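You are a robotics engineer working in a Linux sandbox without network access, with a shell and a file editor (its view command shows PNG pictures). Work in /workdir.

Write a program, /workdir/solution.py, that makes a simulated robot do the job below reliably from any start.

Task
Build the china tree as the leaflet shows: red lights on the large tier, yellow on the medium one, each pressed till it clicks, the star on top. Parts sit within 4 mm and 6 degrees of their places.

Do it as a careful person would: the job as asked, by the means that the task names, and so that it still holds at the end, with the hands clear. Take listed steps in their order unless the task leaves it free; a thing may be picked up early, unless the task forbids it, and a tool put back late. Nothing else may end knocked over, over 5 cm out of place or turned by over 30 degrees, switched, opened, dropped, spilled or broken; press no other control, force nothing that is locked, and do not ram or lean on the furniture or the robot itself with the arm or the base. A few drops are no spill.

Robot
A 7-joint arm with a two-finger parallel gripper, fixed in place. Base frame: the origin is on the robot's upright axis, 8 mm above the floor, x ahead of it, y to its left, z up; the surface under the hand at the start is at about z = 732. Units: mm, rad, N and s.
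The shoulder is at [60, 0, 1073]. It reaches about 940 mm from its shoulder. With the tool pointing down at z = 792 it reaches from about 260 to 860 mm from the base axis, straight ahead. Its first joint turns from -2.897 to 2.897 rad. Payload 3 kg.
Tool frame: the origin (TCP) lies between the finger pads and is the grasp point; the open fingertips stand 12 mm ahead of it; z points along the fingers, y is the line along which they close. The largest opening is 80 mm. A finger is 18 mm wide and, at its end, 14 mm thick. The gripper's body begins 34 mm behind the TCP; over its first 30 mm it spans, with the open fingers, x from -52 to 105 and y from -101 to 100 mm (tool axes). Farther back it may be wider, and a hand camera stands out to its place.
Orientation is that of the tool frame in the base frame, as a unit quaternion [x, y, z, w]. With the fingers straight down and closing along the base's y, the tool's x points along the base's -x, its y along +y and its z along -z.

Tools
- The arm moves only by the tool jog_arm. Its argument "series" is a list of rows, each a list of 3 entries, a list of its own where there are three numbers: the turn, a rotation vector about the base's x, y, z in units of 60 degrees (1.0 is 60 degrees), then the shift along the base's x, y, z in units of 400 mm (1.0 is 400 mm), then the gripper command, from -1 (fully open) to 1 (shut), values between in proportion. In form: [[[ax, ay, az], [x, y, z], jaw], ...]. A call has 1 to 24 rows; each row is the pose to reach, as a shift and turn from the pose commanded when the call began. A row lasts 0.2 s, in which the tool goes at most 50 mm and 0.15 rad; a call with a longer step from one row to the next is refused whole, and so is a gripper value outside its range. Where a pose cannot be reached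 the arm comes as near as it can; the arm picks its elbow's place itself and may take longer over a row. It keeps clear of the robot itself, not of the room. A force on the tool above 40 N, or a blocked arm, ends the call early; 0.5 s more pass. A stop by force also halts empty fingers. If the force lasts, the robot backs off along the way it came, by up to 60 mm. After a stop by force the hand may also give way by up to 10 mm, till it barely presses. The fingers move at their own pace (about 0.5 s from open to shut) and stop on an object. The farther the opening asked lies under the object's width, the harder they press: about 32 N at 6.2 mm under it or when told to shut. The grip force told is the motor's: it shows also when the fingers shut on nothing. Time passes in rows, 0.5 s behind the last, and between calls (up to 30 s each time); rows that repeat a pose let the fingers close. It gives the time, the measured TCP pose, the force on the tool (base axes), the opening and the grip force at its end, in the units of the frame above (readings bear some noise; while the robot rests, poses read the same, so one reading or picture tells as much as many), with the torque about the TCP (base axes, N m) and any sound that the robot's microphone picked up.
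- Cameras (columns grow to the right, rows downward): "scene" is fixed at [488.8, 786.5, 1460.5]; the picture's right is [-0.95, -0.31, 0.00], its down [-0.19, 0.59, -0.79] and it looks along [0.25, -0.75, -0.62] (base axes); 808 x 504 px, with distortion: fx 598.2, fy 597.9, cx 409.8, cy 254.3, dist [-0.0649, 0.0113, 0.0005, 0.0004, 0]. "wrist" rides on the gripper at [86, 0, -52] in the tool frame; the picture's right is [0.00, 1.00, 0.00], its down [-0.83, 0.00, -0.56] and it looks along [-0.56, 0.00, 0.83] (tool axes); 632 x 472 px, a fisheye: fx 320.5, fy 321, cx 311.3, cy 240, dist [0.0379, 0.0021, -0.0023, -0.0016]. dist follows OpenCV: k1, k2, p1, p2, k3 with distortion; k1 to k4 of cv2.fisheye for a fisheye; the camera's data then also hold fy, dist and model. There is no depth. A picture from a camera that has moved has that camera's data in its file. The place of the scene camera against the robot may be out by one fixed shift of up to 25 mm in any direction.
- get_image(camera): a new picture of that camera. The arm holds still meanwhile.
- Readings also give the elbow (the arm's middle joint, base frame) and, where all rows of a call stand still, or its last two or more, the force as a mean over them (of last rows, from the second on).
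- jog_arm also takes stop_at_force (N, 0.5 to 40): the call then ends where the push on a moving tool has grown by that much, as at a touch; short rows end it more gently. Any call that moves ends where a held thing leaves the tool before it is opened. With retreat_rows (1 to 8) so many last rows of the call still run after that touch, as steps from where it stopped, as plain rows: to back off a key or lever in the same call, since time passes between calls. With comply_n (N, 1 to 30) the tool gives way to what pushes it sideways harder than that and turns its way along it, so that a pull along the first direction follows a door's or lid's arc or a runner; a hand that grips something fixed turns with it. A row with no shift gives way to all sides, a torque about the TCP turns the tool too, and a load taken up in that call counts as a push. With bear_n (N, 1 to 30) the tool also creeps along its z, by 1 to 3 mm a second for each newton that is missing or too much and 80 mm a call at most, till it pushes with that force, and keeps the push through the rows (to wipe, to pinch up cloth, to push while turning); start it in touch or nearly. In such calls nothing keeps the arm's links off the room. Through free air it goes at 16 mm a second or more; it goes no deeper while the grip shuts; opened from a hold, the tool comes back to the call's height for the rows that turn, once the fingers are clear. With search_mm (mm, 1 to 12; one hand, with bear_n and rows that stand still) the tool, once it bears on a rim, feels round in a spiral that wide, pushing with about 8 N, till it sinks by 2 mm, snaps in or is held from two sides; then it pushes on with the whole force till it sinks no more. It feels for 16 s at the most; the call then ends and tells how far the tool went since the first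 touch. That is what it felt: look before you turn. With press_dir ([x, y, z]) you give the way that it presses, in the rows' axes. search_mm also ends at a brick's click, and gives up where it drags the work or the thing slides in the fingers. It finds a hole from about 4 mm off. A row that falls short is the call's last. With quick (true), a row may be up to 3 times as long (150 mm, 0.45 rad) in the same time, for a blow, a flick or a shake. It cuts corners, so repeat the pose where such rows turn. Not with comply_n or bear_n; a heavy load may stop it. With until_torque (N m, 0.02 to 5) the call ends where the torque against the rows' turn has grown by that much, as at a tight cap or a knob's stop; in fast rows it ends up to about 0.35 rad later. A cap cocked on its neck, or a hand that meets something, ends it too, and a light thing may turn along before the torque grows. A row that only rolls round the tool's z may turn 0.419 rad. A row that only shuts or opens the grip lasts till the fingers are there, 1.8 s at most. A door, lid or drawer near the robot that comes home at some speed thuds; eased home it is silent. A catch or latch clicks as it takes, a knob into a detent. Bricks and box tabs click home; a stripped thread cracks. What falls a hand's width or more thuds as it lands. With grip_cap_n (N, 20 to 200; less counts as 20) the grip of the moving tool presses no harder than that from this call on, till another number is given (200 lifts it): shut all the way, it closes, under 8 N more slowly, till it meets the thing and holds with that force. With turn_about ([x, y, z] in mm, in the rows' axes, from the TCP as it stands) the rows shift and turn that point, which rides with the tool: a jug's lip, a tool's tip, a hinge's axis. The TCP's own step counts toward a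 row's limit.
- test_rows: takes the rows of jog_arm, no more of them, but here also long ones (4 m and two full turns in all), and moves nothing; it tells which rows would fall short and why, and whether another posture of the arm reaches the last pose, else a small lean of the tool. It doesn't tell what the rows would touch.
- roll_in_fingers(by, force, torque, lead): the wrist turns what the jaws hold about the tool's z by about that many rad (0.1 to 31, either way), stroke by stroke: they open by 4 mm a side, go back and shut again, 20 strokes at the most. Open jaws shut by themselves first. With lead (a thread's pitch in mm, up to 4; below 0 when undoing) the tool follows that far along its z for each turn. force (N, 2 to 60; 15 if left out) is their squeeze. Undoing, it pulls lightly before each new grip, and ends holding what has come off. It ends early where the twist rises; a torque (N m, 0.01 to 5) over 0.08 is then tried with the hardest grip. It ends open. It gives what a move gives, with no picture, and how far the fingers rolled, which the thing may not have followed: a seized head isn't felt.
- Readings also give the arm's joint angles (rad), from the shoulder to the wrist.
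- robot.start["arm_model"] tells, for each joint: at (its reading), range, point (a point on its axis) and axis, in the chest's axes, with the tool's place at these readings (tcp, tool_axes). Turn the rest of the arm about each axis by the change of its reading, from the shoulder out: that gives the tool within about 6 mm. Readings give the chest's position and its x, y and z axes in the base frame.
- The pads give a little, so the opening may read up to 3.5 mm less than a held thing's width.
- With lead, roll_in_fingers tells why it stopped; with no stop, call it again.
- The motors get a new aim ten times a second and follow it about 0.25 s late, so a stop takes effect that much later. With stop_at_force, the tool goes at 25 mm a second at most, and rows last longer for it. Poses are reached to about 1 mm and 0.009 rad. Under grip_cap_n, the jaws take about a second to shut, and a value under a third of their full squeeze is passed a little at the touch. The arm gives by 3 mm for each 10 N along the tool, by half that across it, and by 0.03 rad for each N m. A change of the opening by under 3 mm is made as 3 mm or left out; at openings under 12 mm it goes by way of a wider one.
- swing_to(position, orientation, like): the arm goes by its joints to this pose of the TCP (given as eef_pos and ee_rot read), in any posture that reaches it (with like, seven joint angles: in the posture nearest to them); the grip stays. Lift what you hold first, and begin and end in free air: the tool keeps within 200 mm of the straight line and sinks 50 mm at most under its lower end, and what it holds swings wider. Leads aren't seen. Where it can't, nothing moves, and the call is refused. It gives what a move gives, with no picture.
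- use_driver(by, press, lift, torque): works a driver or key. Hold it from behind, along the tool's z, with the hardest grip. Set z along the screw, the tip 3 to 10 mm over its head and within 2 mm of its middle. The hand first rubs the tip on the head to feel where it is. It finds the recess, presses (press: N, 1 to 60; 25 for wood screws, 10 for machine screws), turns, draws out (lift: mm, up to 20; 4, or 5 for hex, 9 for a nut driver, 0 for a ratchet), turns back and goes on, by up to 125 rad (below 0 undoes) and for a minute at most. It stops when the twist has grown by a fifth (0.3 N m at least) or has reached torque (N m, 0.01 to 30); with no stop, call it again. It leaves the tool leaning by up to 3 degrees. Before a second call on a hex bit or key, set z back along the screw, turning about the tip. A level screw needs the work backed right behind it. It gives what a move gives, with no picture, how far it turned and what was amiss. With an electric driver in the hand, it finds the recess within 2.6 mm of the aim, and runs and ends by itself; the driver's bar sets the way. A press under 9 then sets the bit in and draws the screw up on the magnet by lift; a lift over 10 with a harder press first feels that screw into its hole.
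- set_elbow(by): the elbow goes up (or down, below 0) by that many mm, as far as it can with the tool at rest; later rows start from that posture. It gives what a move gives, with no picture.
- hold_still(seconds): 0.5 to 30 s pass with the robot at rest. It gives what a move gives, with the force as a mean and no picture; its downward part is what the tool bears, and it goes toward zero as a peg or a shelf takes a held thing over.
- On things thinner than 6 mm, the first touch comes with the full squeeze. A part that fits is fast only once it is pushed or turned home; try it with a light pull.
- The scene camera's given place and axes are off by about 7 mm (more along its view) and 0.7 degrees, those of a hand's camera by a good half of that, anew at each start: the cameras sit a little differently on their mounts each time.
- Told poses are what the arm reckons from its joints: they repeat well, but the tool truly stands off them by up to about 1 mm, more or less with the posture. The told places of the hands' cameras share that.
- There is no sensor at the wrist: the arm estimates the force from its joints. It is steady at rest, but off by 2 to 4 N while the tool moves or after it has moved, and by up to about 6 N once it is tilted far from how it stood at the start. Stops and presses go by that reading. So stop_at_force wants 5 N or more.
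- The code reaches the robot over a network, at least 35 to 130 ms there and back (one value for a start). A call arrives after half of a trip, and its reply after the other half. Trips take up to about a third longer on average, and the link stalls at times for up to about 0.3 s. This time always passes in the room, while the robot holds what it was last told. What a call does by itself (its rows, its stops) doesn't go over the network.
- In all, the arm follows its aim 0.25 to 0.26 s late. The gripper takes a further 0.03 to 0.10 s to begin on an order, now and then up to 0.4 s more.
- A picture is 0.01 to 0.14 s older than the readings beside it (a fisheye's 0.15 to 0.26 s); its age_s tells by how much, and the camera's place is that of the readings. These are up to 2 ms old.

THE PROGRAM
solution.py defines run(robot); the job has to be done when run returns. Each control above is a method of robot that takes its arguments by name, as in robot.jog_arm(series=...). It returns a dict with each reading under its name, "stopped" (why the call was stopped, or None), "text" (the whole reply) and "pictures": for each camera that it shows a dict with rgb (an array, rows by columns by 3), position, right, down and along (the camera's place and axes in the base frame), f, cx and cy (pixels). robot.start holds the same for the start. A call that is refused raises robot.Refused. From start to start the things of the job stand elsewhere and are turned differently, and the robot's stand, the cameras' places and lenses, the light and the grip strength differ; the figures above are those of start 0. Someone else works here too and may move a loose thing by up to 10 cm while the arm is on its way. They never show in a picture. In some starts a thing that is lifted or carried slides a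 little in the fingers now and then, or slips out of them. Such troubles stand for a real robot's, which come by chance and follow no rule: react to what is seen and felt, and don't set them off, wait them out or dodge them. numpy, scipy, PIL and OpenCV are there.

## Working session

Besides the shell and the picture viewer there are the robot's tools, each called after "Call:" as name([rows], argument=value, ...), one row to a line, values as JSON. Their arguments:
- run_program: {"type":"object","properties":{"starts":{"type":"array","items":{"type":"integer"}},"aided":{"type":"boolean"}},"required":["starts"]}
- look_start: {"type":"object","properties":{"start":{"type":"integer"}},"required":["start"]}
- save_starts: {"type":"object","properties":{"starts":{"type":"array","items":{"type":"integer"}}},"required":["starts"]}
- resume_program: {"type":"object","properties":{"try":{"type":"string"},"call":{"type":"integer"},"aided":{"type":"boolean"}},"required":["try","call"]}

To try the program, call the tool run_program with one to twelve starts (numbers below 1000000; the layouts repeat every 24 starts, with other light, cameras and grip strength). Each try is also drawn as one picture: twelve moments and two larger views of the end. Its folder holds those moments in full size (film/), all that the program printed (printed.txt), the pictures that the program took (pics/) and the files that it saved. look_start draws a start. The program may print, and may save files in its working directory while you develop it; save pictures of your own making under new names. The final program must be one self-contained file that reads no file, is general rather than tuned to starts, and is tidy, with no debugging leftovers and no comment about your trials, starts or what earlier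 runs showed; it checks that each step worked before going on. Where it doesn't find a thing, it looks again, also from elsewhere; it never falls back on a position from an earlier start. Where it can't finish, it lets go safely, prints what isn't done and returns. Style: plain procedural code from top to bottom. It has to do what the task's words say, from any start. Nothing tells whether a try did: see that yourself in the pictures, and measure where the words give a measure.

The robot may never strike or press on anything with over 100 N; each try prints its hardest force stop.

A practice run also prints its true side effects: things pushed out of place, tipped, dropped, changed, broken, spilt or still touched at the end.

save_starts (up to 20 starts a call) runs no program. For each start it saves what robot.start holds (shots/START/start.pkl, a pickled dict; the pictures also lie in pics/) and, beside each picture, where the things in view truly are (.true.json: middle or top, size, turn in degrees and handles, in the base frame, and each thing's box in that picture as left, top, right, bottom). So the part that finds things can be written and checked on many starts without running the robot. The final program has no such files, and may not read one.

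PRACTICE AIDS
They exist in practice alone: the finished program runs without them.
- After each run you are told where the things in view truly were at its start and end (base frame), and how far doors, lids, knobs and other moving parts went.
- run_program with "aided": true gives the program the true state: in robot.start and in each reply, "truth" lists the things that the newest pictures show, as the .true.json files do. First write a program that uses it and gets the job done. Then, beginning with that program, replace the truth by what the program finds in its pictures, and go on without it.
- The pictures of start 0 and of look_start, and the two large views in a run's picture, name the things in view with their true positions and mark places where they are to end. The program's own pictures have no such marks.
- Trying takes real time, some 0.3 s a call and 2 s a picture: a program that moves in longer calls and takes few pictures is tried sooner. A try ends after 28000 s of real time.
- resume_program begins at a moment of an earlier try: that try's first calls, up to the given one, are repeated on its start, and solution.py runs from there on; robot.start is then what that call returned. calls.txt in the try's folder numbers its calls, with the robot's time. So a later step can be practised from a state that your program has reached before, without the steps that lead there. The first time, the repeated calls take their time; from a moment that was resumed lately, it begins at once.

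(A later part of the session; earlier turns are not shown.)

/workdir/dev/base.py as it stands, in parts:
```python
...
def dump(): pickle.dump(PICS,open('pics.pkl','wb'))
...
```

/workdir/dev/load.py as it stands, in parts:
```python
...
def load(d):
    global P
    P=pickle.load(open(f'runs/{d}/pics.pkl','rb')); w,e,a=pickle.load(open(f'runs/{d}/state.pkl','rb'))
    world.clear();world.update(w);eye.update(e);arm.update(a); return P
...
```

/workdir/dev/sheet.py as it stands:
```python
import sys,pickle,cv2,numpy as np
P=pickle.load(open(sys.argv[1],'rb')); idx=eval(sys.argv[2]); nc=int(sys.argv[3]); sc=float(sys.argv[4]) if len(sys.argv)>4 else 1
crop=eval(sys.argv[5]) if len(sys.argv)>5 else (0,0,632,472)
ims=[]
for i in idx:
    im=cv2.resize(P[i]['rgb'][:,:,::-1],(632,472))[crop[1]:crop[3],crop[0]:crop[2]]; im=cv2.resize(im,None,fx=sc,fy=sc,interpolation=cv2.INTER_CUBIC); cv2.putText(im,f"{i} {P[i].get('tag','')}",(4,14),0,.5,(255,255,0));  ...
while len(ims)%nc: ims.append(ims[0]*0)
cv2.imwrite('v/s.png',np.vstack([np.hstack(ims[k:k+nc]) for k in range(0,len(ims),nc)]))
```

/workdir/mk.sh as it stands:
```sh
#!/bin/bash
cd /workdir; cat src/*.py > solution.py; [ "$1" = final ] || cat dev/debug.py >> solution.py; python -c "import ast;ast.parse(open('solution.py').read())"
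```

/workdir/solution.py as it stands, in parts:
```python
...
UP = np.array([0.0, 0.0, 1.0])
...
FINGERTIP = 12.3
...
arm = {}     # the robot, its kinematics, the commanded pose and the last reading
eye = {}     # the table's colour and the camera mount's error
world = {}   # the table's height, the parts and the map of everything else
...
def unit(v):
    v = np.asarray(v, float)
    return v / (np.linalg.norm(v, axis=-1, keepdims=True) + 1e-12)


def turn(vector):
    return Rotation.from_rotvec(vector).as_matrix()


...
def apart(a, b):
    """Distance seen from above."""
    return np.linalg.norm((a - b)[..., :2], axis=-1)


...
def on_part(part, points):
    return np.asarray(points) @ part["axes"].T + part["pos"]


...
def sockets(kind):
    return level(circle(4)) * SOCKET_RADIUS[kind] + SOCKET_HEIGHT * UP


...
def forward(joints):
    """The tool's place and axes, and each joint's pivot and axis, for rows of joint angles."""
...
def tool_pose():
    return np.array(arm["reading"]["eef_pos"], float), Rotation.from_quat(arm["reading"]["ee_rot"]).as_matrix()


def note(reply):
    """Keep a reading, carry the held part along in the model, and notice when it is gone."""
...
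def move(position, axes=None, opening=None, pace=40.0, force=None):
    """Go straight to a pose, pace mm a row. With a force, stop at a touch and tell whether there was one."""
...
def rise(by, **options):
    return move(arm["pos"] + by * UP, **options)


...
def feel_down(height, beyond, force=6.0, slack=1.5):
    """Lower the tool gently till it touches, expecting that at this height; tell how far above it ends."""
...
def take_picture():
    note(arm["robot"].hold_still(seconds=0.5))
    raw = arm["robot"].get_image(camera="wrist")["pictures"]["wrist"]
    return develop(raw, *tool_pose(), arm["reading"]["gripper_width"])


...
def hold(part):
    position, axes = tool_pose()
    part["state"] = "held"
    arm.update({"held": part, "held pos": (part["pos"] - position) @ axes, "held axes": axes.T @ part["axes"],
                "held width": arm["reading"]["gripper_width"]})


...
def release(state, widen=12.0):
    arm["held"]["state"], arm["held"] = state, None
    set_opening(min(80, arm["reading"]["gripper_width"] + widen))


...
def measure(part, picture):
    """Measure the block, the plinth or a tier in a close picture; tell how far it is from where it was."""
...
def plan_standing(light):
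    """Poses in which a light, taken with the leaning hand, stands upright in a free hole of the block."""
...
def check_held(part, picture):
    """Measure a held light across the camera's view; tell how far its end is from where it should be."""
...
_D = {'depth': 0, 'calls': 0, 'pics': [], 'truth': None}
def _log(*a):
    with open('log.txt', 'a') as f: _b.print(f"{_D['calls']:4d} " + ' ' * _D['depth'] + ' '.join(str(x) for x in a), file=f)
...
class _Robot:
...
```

```bash
cd /workdir && cat > dev/e1.py <<'E'

def run(robot):
    robot = _Robot(robot)
    d='/workdir/runs/017_start0/'
    P=_pickle.load(open(d+'pics.pkl','rb')); w,e,a=_pickle.load(open(d+'state.pkl','rb'))
    world.update(w); world.update(P[37]['world']); eye.update(e); arm.update(a); arm['robot']=robot; arm['held']=None
    arm['reading']=robot.hold_still(seconds=0.5); arm['pos'],arm['axes']=tool_pose()
    tier=world['large']; light=[l for l in world['lights'] if l['state']=='held'][0]; hold(light)
    pic=take_picture(); measure(tier,pic); check_held(light,pic)
    holes=on_part(tier,sockets('large')); hole=holes[np.argmin(apart(holes,light['pos']))]
    position=tool_pose()[0]+hole-light['pos']+1.0*UP; _log('seat',position)
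    move(position+14*UP,pace=10)
    def rep(tag):
        r=arm['reading']; T={t['name'][:3]:t for t in r['truth'] if np.linalg.norm(np.subtract(t['centre'],hole))<40 or 'large' in t['name']}
        _log(tag,r['eef_pos'],r['wrist_force'],r['ft_torque'],r.get('heard'),[(k,t['centre'],t['tilt']) for k,t in T.items()])
    rep(14)
    move(position+4.5*UP,pace=2); rep('in'); take_picture()
    release('standing',8); rep('open'); take_picture(); rise(40,pace=10); rep('up')
    u=unit((hole-tier['pos'])*[1,1,0]); A0=arm['axes']; L=tier['pos']+33*u+58*UP
    def pose(h,dz):
        R=turn(np.cross(UP,u)*np.arcsin((58-h)/(89.3-33))); return L+R@((62.9-33)*u+FINGERTIP*UP)+dz*UP, R@A0
    move(*pose(60,8),opening=38.8,pace=10); take_picture(); rep('hover')
    dz=feel_down(pose(60,0)[0][2],3); rep('touch'); take_picture()
    move(*pose(60,dz-5),pace=2); rep('bear')
    for h in np.arange(59,47,-1.0):
        move(*pose(h,dz-6)); rep(h)
        if h==55: take_picture()
        if 'snap' in str(arm['reading'].get('heard')): break
    take_picture(); rise(20,pace=5); rep('off'); take_picture()
    _pickle.dump(_D['pics'], open('pics.pkl', 'wb'))
E
./mk.sh; cat dev/e1.py >> solution.py
```

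```text
(no output)
```

Call:
resume_program(try="017_start0", call=219, aided=true)

```text
start 0: the program crashed; ended at 337 s after 31 calls; force stops 0; side effects: ct large is still touched; ct red0 is still touched; picture: runs/019_start0/film.png
truly, at the start (base frame, mm): china tree plinth middle [677.0, 57.0, 776.0], turned -90.0 degrees; large tree tier middle [680.0, 318.0, 771.0], turned 12.0 degrees; medium tree tier middle [701.0, -122.0, 769.0], turned -89.0 degrees; small tree tier middle [680.0, -352.0, 774.0], turned -41.0 degrees; tree star middle [542.0, -241.0, 773.0], turned -95.0 degrees; red tree light middle [512.0, -334.0, 738.0], turned 40.0 degrees; red tree light middle [868.0, -222.0, 738.0], turned 155.0 degrees; red tree light middle [406.0, -123.0, 738.0], turned -153.0 degrees; red tree light middle [537.0, 87.0, 738.0], turned 133.0 degrees; yellow tree light middle [824.0, 62.0, 738.0], turned -166.0 degrees; yellow tree light middle [472.0, 16.0, 738.0], turned -60.0 degrees; yellow tree light middle [558.0, 146.0, 738.0], turned -128.0 degrees; yellow tree light middle [443.0, -277.0, 738.0], turned 172.0 degrees; drilled teak block middle [549.0, -159.0, 742.0], turned -95.0 degrees
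truly, at the end (base frame, mm): china tree plinth middle [677.0, 57.0, 776.0], turned -90.0 degrees; large tree tier middle [675.0, 53.0, 810.0], turned 5.0 degrees; medium tree tier middle [701.0, -122.0, 769.0], turned -89.0 degrees; red tree light middle [620.0, -13.0, 800.0], turned -85.0 degrees; red tree light middle [868.0, -222.0, 738.0], turned 155.0 degrees; red tree light middle [429.0, 245.0, 738.0], turned -180.0 degrees; red tree light middle [482.0, 271.0, 738.0], turned 30.0 degrees; yellow tree light middle [482.0, -431.0, 738.0], turned -59.0 degrees; yellow tree light middle [472.0, 16.0, 738.0], turned -60.0 degrees; yellow tree light middle [443.0, -277.0, 738.0], turned 172.0 degrees; drilled teak block middle [549.0, -160.0, 742.0], turned -95.0 degrees; china tree leaflet middle [977.0, 254.0, 865.0], turned -93.0 degrees
Traceback (most recent call last):
  File "solution.py", line 1443, in run
    move(*pose(h,dz-6)); rep(h)
    ~~~~^^^^^^^^^^^^^^^
  File "solution.py", line 631, in move
    raise Trouble(f"the hand was held up ({reply['stopped']})")
<run_path>.Trouble: the hand was held up (None)
```

```bash
cd /workdir && grep -v ' pic ' runs/019*/log.txt | cut -c1-200;  python dev/sheet.py runs/019_start0/pics.pkl "[1,2,3,4,5,6]" 3 1.3 "(140,200,480,440)"
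```

```text
   3 measure large@[676.1  55.7 766.3]/49.9/0.3 -> 0.52 q0.92 true[ 0.8  0.4 -0.3] y5.0 t0
   3 check_held red@[618.5 -12.9 824.5]/-5.7/0.2 -> 0.24 q0.57 true[ 0.5  0.9 -1. ] y-85.0 t1
   3 seat [619.  -12.6 812.1]
   4 14 [618.5, -12.6, 826.1] [0.0, 0.4, 0.9] [-0.01, -0.01, 0.07] None [('lar', [677.0, 56.0, 805.0], 0), ('red', [619.0, -12.0, 813.0], 1)]
   5 in [619.6, -12.6, 818.6] [-1.9, -0.2, 5.3] [0.03, -0.1, 0.06] None [('lar', [677.0, 56.0, 805.0], 0), ('red', [620.0, -12.0, 805.0], 2)]
   8 open [619.6, -12.6, 818.6] [-0.4, -0.1, 0.7] [0.05, -0.12, 0.08] None [('lar', [677.0, 56.0, 805.0], 0), ('red', [620.0, -12.0, 805.0], 2)]
  11 up [618.5, -12.8, 856.4] [0.1, -0.3, 0.6] [-0.04, 0.06, -0.1] None [('lar', [677.0, 56.0, 805.0], 0), ('red', [620.0, -12.0, 805.0], 2)]
  14 hover [635.9, 7.2, 845.7] [-1.0, 0.0, 0.5] [0.01, -0.16, -0.03] None [('lar', [677.0, 56.0, 805.0], 0), ('red', [620.0, -12.0, 805.0], 2)]
  15 feel_down 837.69 3 -> 0.11 
  15 touch [636.0, 7.5, 837.8] [-0.8, -0.4, 2.0] [-0.01, -0.07, -0.11] None [('lar', [677.0, 56.0, 805.0], 0), ('red', [620.0, -12.0, 805.0], 2)]
  18 bear [636.6, 7.5, 837.5] [-4.4, -0.2, 11.5] [0.21, -0.16, 0.11] None [('lar', [677.0, 56.0, 805.0], 0), ('red', [620.0, -12.0, 805.0], 2)]
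  19 59.0 [636.6, 7.2, 836.5] [-3.7, -0.9, 13.4] [0.29, -0.3, 0.04] None [('lar', [677.0, 56.0, 805.0], 0), ('red', [620.0, -12.0, 805.0], 2)]
  20 58.0 [636.4, 7.1, 836.1] [-3.6, 0.1, 13.4] [0.14, -0.25, 0.02] None [('lar', [677.0, 56.0, 805.0], 0), ('red', [620.0, -12.0, 805.0], 2)]
  21 57.0 [636.2, 7.0, 835.7] [-1.5, 0.6, 12.7] [-0.09, 0.05, 0.09] None [('lar', [677.0, 56.0, 805.0], 0), ('red', [620.0, -12.0, 805.0], 2)]
  22 56.0 [636.4, 6.9, 835.5] [-1.8, 1.0, 14.1] [-0.16, 0.15, 0.14] None [('lar', [677.0, 56.0, 805.0], 0), ('red', [621.0, -12.0, 804.0], 3)]
  23 55.0 [636.4, 6.5, 835.2] [-0.6, -1.5, 13.7] [-0.01, 0.06, -0.03] None [('lar', [677.0, 56.0, 806.0], 1), ('red', [621.0, -12.0, 803.0], 3)]
  26 54.0 [636.2, 6.1, 834.8] [-1.0, -2.4, 13.6] [-0.03, 0.1, 0.03] None [('lar', [677.0, 55.0, 806.0], 1), ('red', [621.0, -12.0, 803.0], 3)]
  27 53.0 [635.9, 5.3, 834.5] [-3.2, -1.7, 15.5] [-0.11, 0.13, -0.04] None [('lar', [677.0, 55.0, 807.0], 2), ('red', [620.0, -13.0, 802.0], 3)]
  28 52.0 [636.2, 5.5, 834.3] [-3.1, -1.5, 15.2] [0.0, 0.09, 0.03] None [('lar', [676.0, 55.0, 808.0], 3), ('red', [621.0, -12.0, 801.0], 4)]
  29 51.0 [635.7, 4.9, 834.1] [-2.7, -1.0, 15.4] [-0.16, 0.1, 0.02] None [('lar', [676.0, 54.0, 808.0], 4), ('red', [620.0, -13.0, 801.0], 4)]
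  30 50.0 [635.5, 4.6, 833.9] [-5.3, -2.7, 18.4] [-0.38, 0.16, 0.03] None [('lar', [676.0, 54.0, 809.0], 4), ('red', [620.0, -13.0, 800.0], 4)]Traceback (most recent call last):
  File "/workdir/dev/sheet.py", line 2, in <module>
    P=pickle.load(open(sys.argv[1],'rb')); idx=eval(sys.argv[2]); nc=int(sys.argv[3]); sc=float(sys.argv[4]) if len(sys.argv)>4 else 1
                  ~~~~^^^^^^^^^^^^^^^^^^
FileNotFoundError: [Errno 2] No such file or directory: 'runs/019_start0/pics.pkl'
```

View /workdir/v/s.png

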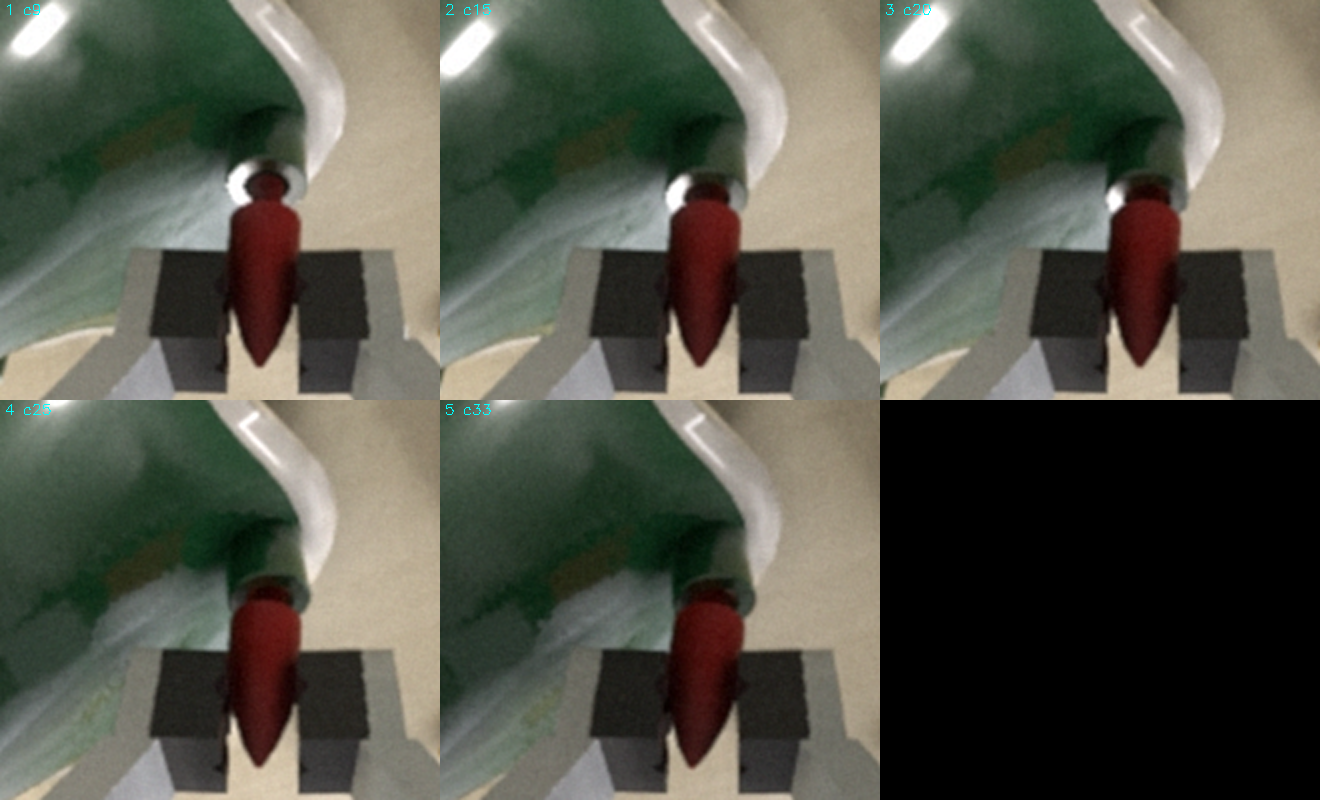

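```bash
cd /workdir && cat > dev/e0.py <<'E'

def _restore(robot, d, i):
    d='/workdir/runs/%s/'%d
    P=_pickle.load(open(d+'pics.pkl','rb')); w,e,a=_pickle.load(open(d+'state.pkl','rb'))
    world.update(w); world.update(P[i]['world']); eye.update(e); arm.update(a); arm['robot']=robot; arm['held']=None
    arm['reading']=robot.hold_still(seconds=0.5); arm['pos'],arm['axes']=tool_pose()
    for l in world['lights']+[world[k] for k in ('star','large','medium','small')]:
        if l['state']=='held': hold(l)
    arm['opening']=0 if arm['held'] else arm['reading']['gripper_width']
def rep(tag,hole,kind='large'):
    r=arm['reading']; T=[t for t in r['truth'] if 'light' in t['name'] and np.linalg.norm(np.subtract(t['centre'],hole))<40 or kind in t['name']]
    _log(tag,np.array(r['eef_pos']),np.array(r['wrist_force']),np.array(r['ft_torque'])*10,r.get('heard') or '',*[f"{np.array(t['centre'],int)} {t['tilt']}" for t in T])
def push(*a,**k):
    try: move(*a,**k)
    except Trouble as t:
        if arm['reading']['stopped']: raise
        arm['pos'],arm['axes']=a[0],a[1]
E
cat > dev/e1.py <<'E'
def _run(robot):
    _restore(robot,'017_start0',37); tier=world['large']; light=arm['held']
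    pic=take_picture(); measure(tier,pic); check_held(light,pic)
    holes=on_part(tier,sockets('large')); hole=holes[np.argmin(apart(holes,light['pos']))]
    position=tool_pose()[0]+hole-light['pos']+1.0*UP; _log('seat',position)
    move(position+14*UP,pace=10)
    move(position+4.5*UP,pace=2); rep('in',hole); take_picture()
    release('standing',8); rise(40,pace=10)
    u=unit((hole-tier['pos'])*[1,1,0]); A0=arm['axes']; L=tier['pos']+33*u+58*UP
    D=-UP-0.3*unit((hole-arm['shoulder'])*[1,1,0])
    def pose(h,dz,f=0):
        R=turn(np.cross(UP,u)*np.arcsin((58-h)/(89.3-33))); return L+R@((62.9-33)*u+FINGERTIP*UP)+dz*UP+f*D, R@A0
    move(*pose(60,8),opening=38.8,pace=10); take_picture()
    dz=feel_down(pose(60,0)[0][2],3); rep('touch',hole)
    for k in range(6):
        push(*pose(59,dz,10),pace=3); rep('bear',hole)
        for h in (56,53,50):
            push(*pose(h,dz,11),pace=0.7); rep(h,hole)
            if 'snap' in str(arm['reading'].get('heard')): break
        else:
            if k==0: take_picture()
            continue
        break
    take_picture(); push(*pose(56,dz+8),pace=5); rep('off',hole); take_picture()
E
./mk.sh; cat dev/e0.py dev/e1.py >> solution.py
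```

```text
(no output)
```

Call:
resume_program(try="017_start0", call=219, aided=true)

```text
start 0: the program ran to its end; ended at 332 s after 21 calls; force stops 0; side effects: none; picture: runs/020_start0/film.png
truly, at the start (base frame, mm): china tree plinth middle [677.0, 57.0, 776.0], turned -90.0 degrees; large tree tier middle [680.0, 318.0, 771.0], turned 12.0 degrees; medium tree tier middle [701.0, -122.0, 769.0], turned -89.0 degrees; small tree tier middle [680.0, -352.0, 774.0], turned -41.0 degrees; tree star middle [542.0, -241.0, 773.0], turned -95.0 degrees; red tree light middle [512.0, -334.0, 738.0], turned 40.0 degrees; red tree light middle [868.0, -222.0, 738.0], turned 155.0 degrees; red tree light middle [406.0, -123.0, 738.0], turned -153.0 degrees; red tree light middle [537.0, 87.0, 738.0], turned 133.0 degrees; yellow tree light middle [824.0, 62.0, 738.0], turned -166.0 degrees; yellow tree light middle [472.0, 16.0, 738.0], turned -60.0 degrees; yellow tree light middle [558.0, 146.0, 738.0], turned -128.0 degrees; yellow tree light middle [443.0, -277.0, 738.0], turned 172.0 degrees; drilled teak block middle [549.0, -159.0, 742.0], turned -95.0 degrees
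truly, at the end (base frame, mm): china tree plinth middle [677.0, 57.0, 776.0], turned -90.0 degrees; large tree tier middle [676.0, 56.0, 805.0], turned 6.0 degrees; medium tree tier middle [701.0, -122.0, 769.0], turned -89.0 degrees; tree star middle [542.0, -242.0, 773.0], turned -95.0 degrees; red tree light middle [619.0, -12.0, 800.0], turned -85.0 degrees; red tree light middle [868.0, -222.0, 738.0], turned 155.0 degrees; red tree light middle [429.0, 245.0, 738.0], turned -180.0 degrees; red tree light middle [482.0, 271.0, 738.0], turned 30.0 degrees; yellow tree light middle [482.0, -431.0, 738.0], turned -59.0 degrees; yellow tree light middle [472.0, 16.0, 738.0], turned -60.0 degrees; yellow tree light middle [443.0, -277.0, 738.0], turned 172.0 degrees; drilled teak block middle [549.0, -160.0, 742.0], turned -95.0 degrees; china tree leaflet middle [977.0, 254.0, 865.0], turned -93.0 degrees
```

```bash
cd /workdir && ./lg 020_start0;  python dev/sheet.py runs/020_start0/pics.pkl "[1,2,3,4]" 2 1.6 "(140,200,480,440)"
```

```text
 3 measure large@[676.1 55.7 766.3]/49.9/0.3 -> 0.52 q0.92 true[ 0.8 0.4 -0.3] y5.0 t0
 3 check_held red@[618.5 -12.9 824.5]/-5.7/0.2 -> 0.24 q0.57 true[ 0.5 0.9 -1. ] y-85.0 t1
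 3 seat [619. -12.6 812.1]
 5 in [619.7 -12.8 819. ] [-1.4 0.1 5. ] [0.1 0.9 1.1] [676 56 805] 0 [620 -12 806] 1
 13 feel_down 837.69 3 -> 0.11 
 13 touch [636.5 7.8 837.8] [-0.4 -0.7 1.9] [ 0.7 -1.8 -0.1] [676 56 805] 0 [620 -12 805] 1
 14 bear [635.8 7.4 836.4] [-0.3 -1. 18.6] [ 3.6 -3.6 -1.2] [676 56 805] 0 [620 -12 805] 1
 15 56 [635.5 7.1 835.1] [-0.7 1.2 20.6] [ 0.3 -0.6 0.4] [676 56 805] 0 [620 -12 803] 0
 16 * snap [635.2, 6.7, 833.5] [-2.0, 0.3, 20.3] 39.0
 16 ~~ moved jog_arm red tr [620.0, -12.0, 803.0] [ 0. 0. -3.] 0.0 1 tcp [635.2, 6.7, 833.5] 39.0
 16 53 [635.2 6.7 833.5] [-2. 0.3 20.3] [ 0.1 -3.1 0.1] snap [676 56 805] 0 [620 -12 800] 1
 19 off [635.6 7.1 843.3] [0.1 0.5 0.8] [-1.3 -0.2 -0.9] [676 56 805] 0 [619 -12 800] 0
 21 end 22.767016649246216 0.617166726 [ 2.8 -2.2 2.4 0. -0. -0.2]
```

View /workdir/v/s.png

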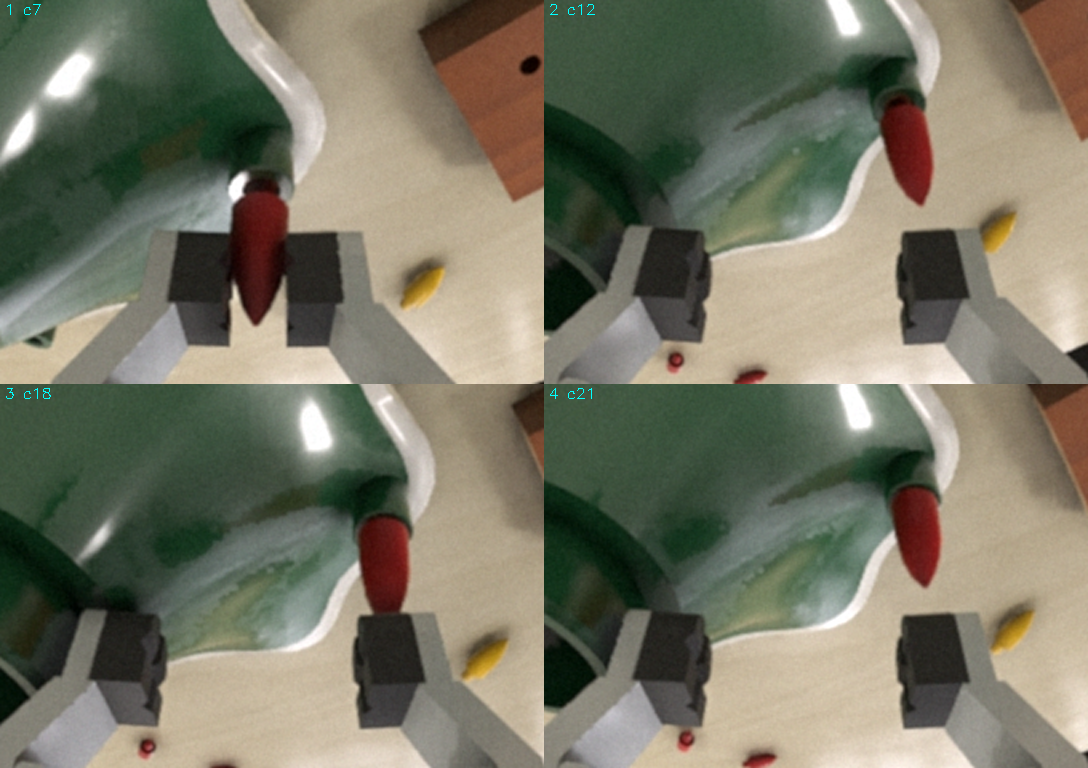

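```bash
cd /workdir && grep -n -B12 -A3 'no way' runs/017_start0/log.txt | cut -c1-330 | sed 's/  */ /g'; cat runs/017_start0/printed.txt | cut -c1-600; python - <<'E'
import pickle
s=pickle.load(open('/workdir/shots/0/start.pkl','rb')); print(s['arm_model']['range'])
E
```

```text
101- 132 pic 23
102- 134 feel_down 838.96 4 9 2.00 -> -0.66 
103- 134 peck [676.3 54.9 839. ] 53.00 -> [0. 0. 0.] 
104- 139 pic 24
105- 139 measure large@[676.4 55.3 766. ]/49.9/0.1 -> 0.59 q0.92 true[ 0.7 0.7 -0. ] y5.0 t0
106- 139 is_seated large -> True 
107- 139 fit_lights red large
108- 139 stand_up red@[ 412.3 -120.9 738.6]/-152.0/90.0
109- 140 travel pose[ 400.8 -127. 747.2] q[-0.7 0.1 0.1 2.8 1.9 0.8 0.3] c1.4 -> None 
110- 142 pic 25
111- 142 refind red@[ 412.3 -120.1 738.6]/-152.0/90.0 -> True q0.92 true[ 1.2 1.1 -0.6] y-153.0 t90
112- 144 feel_down 747.20 3 -> -0.30 
113: 147 !! travel pose[529.9 -81.1 767.4] q[-0.4 0.2 0.1 2.5 1.3 0.7 -2.4] c1.1 Refused('it found no way there; nothing moved')
114- 147 put_away 
115- 147 lay_down red@[ 411.9 -119.7 782.8]/-152.1/89.9
116- 148 travel pose[428.7 237.7 748.2] q[0.3 0.4 0.1 2.5 1.7 0.8 0.3] c2.7 -> None 
clearing round the plinth: the fingers missed the yellow part
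the red lights: it found no way there; nothing moved
the red lights: a red light does not click
the red lights: no room or reach to lay a light down
the red lights: no room or reach to lay a light down
Not done: the red lights, the medium tier, the yellow lights, the small tier, the star
[[-2.86234, 2.86234], [-1.72788, 1.72788], [-2.86234, 2.86234], [0.10472, 3.03687], [-2.86234, 2.86234], [-0.57596, 3.12414], [-3.64774, 2.07694]]
```

```bash
cd /workdir && cat > dev/e1.py <<'E'
def _run(robot):
    _restore(robot,'017_start0',25); light=min(world['lights'],key=lambda l:apart(l['pos'],arm['pos'])); hold(light); arm['opening']=0
    pose=plan_standing(light)[0]; _log(arm['pos'],np.array(arm['reading']['joint angles']),pose['pos'],pose['joints'])
    def sw(p,A,q):
        try:
            note(robot.swing_to(position=p.tolist(),like=q.tolist(),orientation=Rotation.from_matrix(A).as_quat().tolist())); arm['pos'],arm['axes']=p,A; _log('ok',p,np.array(arm['reading']['joint angles'])); return True
        except robot.Refused as e: _log('refused',p,e)
    q0=np.array(arm['reading']['joint angles']); p0,A0=arm['pos'],arm['axes']
    p,A,_,_=forward(np.linspace(q0,pose['joints'],9)); _log(p[:,2])
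    for up in (0,40,80,140):
        rise(p0[2]+up-arm['pos'][2]); t=pose['pos']+80*UP; t[2]=max(t[2],p0[2]+up)
        if sw(t,pose['axes'],pose['joints']): sw(p0+up*UP,A0,q0); break
    move(p0,A0)
    for i in (2,4,6,8): sw(p[i],A[i],np.linspace(q0,pose['joints'],9)[i])
E
./mk.sh; cat dev/e0.py dev/e1.py >> solution.py
```

```text
(no output)
```

Call:
resume_program(try="017_start0", call=147, aided=true)

```text
start 0: the program ran to its end; ended at 223 s after 14 calls; force stops 0; side effects: ct red2 is still touched; picture: runs/021_start0/film.png
truly, at the start (base frame, mm): china tree plinth middle [677.0, 57.0, 776.0], turned -90.0 degrees; large tree tier middle [680.0, 318.0, 771.0], turned 12.0 degrees; medium tree tier middle [701.0, -122.0, 769.0], turned -89.0 degrees; small tree tier middle [680.0, -352.0, 774.0], turned -41.0 degrees; tree star middle [542.0, -241.0, 773.0], turned -95.0 degrees; red tree light middle [512.0, -334.0, 738.0], turned 40.0 degrees; red tree light middle [868.0, -222.0, 738.0], turned 155.0 degrees; red tree light middle [406.0, -123.0, 738.0], turned -153.0 degrees; red tree light middle [537.0, 87.0, 738.0], turned 133.0 degrees; yellow tree light middle [824.0, 62.0, 738.0], turned -166.0 degrees; yellow tree light middle [472.0, 16.0, 738.0], turned -60.0 degrees; yellow tree light middle [558.0, 146.0, 738.0], turned -128.0 degrees; yellow tree light middle [443.0, -277.0, 738.0], turned 172.0 degrees; drilled teak block middle [549.0, -159.0, 742.0], turned -95.0 degrees
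truly, at the end (base frame, mm): china tree plinth middle [677.0, 57.0, 776.0], turned -90.0 degrees; large tree tier middle [677.0, 56.0, 805.0], turned 5.0 degrees; medium tree tier middle [701.0, -122.0, 769.0], turned -89.0 degrees; small tree tier middle [680.0, -352.0, 774.0], turned -41.0 degrees; tree star middle [542.0, -241.0, 773.0], turned -95.0 degrees; red tree light middle [868.0, -222.0, 738.0], turned 155.0 degrees; red tree light middle [536.0, -72.0, 842.0], turned -114.0 degrees; red tree light middle [482.0, 271.0, 738.0], turned 30.0 degrees; yellow tree light middle [472.0, 16.0, 738.0], turned -60.0 degrees; drilled teak block middle [549.0, -159.0, 742.0], turned -95.0 degrees
```

```bash
cd /workdir && ./lg 021_start0; sed -n 143,149p runs/017_start0/calls.txt
```

```text
 1 [ 400.3 -126.2 792.2] [-0.5 0.2 -0.1 2.8 2. 0.8 0.2] [529.9 -81.1 767.4] [-0.4 0.2 0.1 2.5 1.3 0.7 -2.4]
 1 [792.1 797.1 802.5 808.3 814.8 821.8 829.5 838.1 847.4]
 2 refused [529.9 -81.1 847.4] it found no way there; nothing moved
 3 refused [529.9 -81.1 847.4] it found no way there; nothing moved
 4 refused [529.9 -81.1 872.2] it found no way there; nothing moved
 5 refused [529.9 -81.1 932.2] it found no way there; nothing moved
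 7 ok [ 431.3 -115.8 802.5] [-0.5 0.2 -0.1 2.7 1.8 0.8 -0.5]
 8 ok [ 462.9 -105.4 814.8] [-0.4 0.2 -0. 2.6 1.6 0.8 -1.1]
 9 ok [495.6 -94.1 829.5] [-0.4 0.2 -0. 2.5 1.5 0.7 -1.8]
 10 ok [529.9 -81.1 847.4] [-0.4 0.2 0.1 2.5 1.3 0.7 -2.4]
 10 end 10.040634870529175 0.549537738 [ 2.8 -2.2 2.4 0. -0. -0.2]
143 203.7 s jog_arm
144 207.1 s jog_arm
145 207.9 s jog_arm
146 208.9 s jog_arm
147 209.9 s jog_arm
148 212.3 s swing_to
149 213.3 s jog_arm
```

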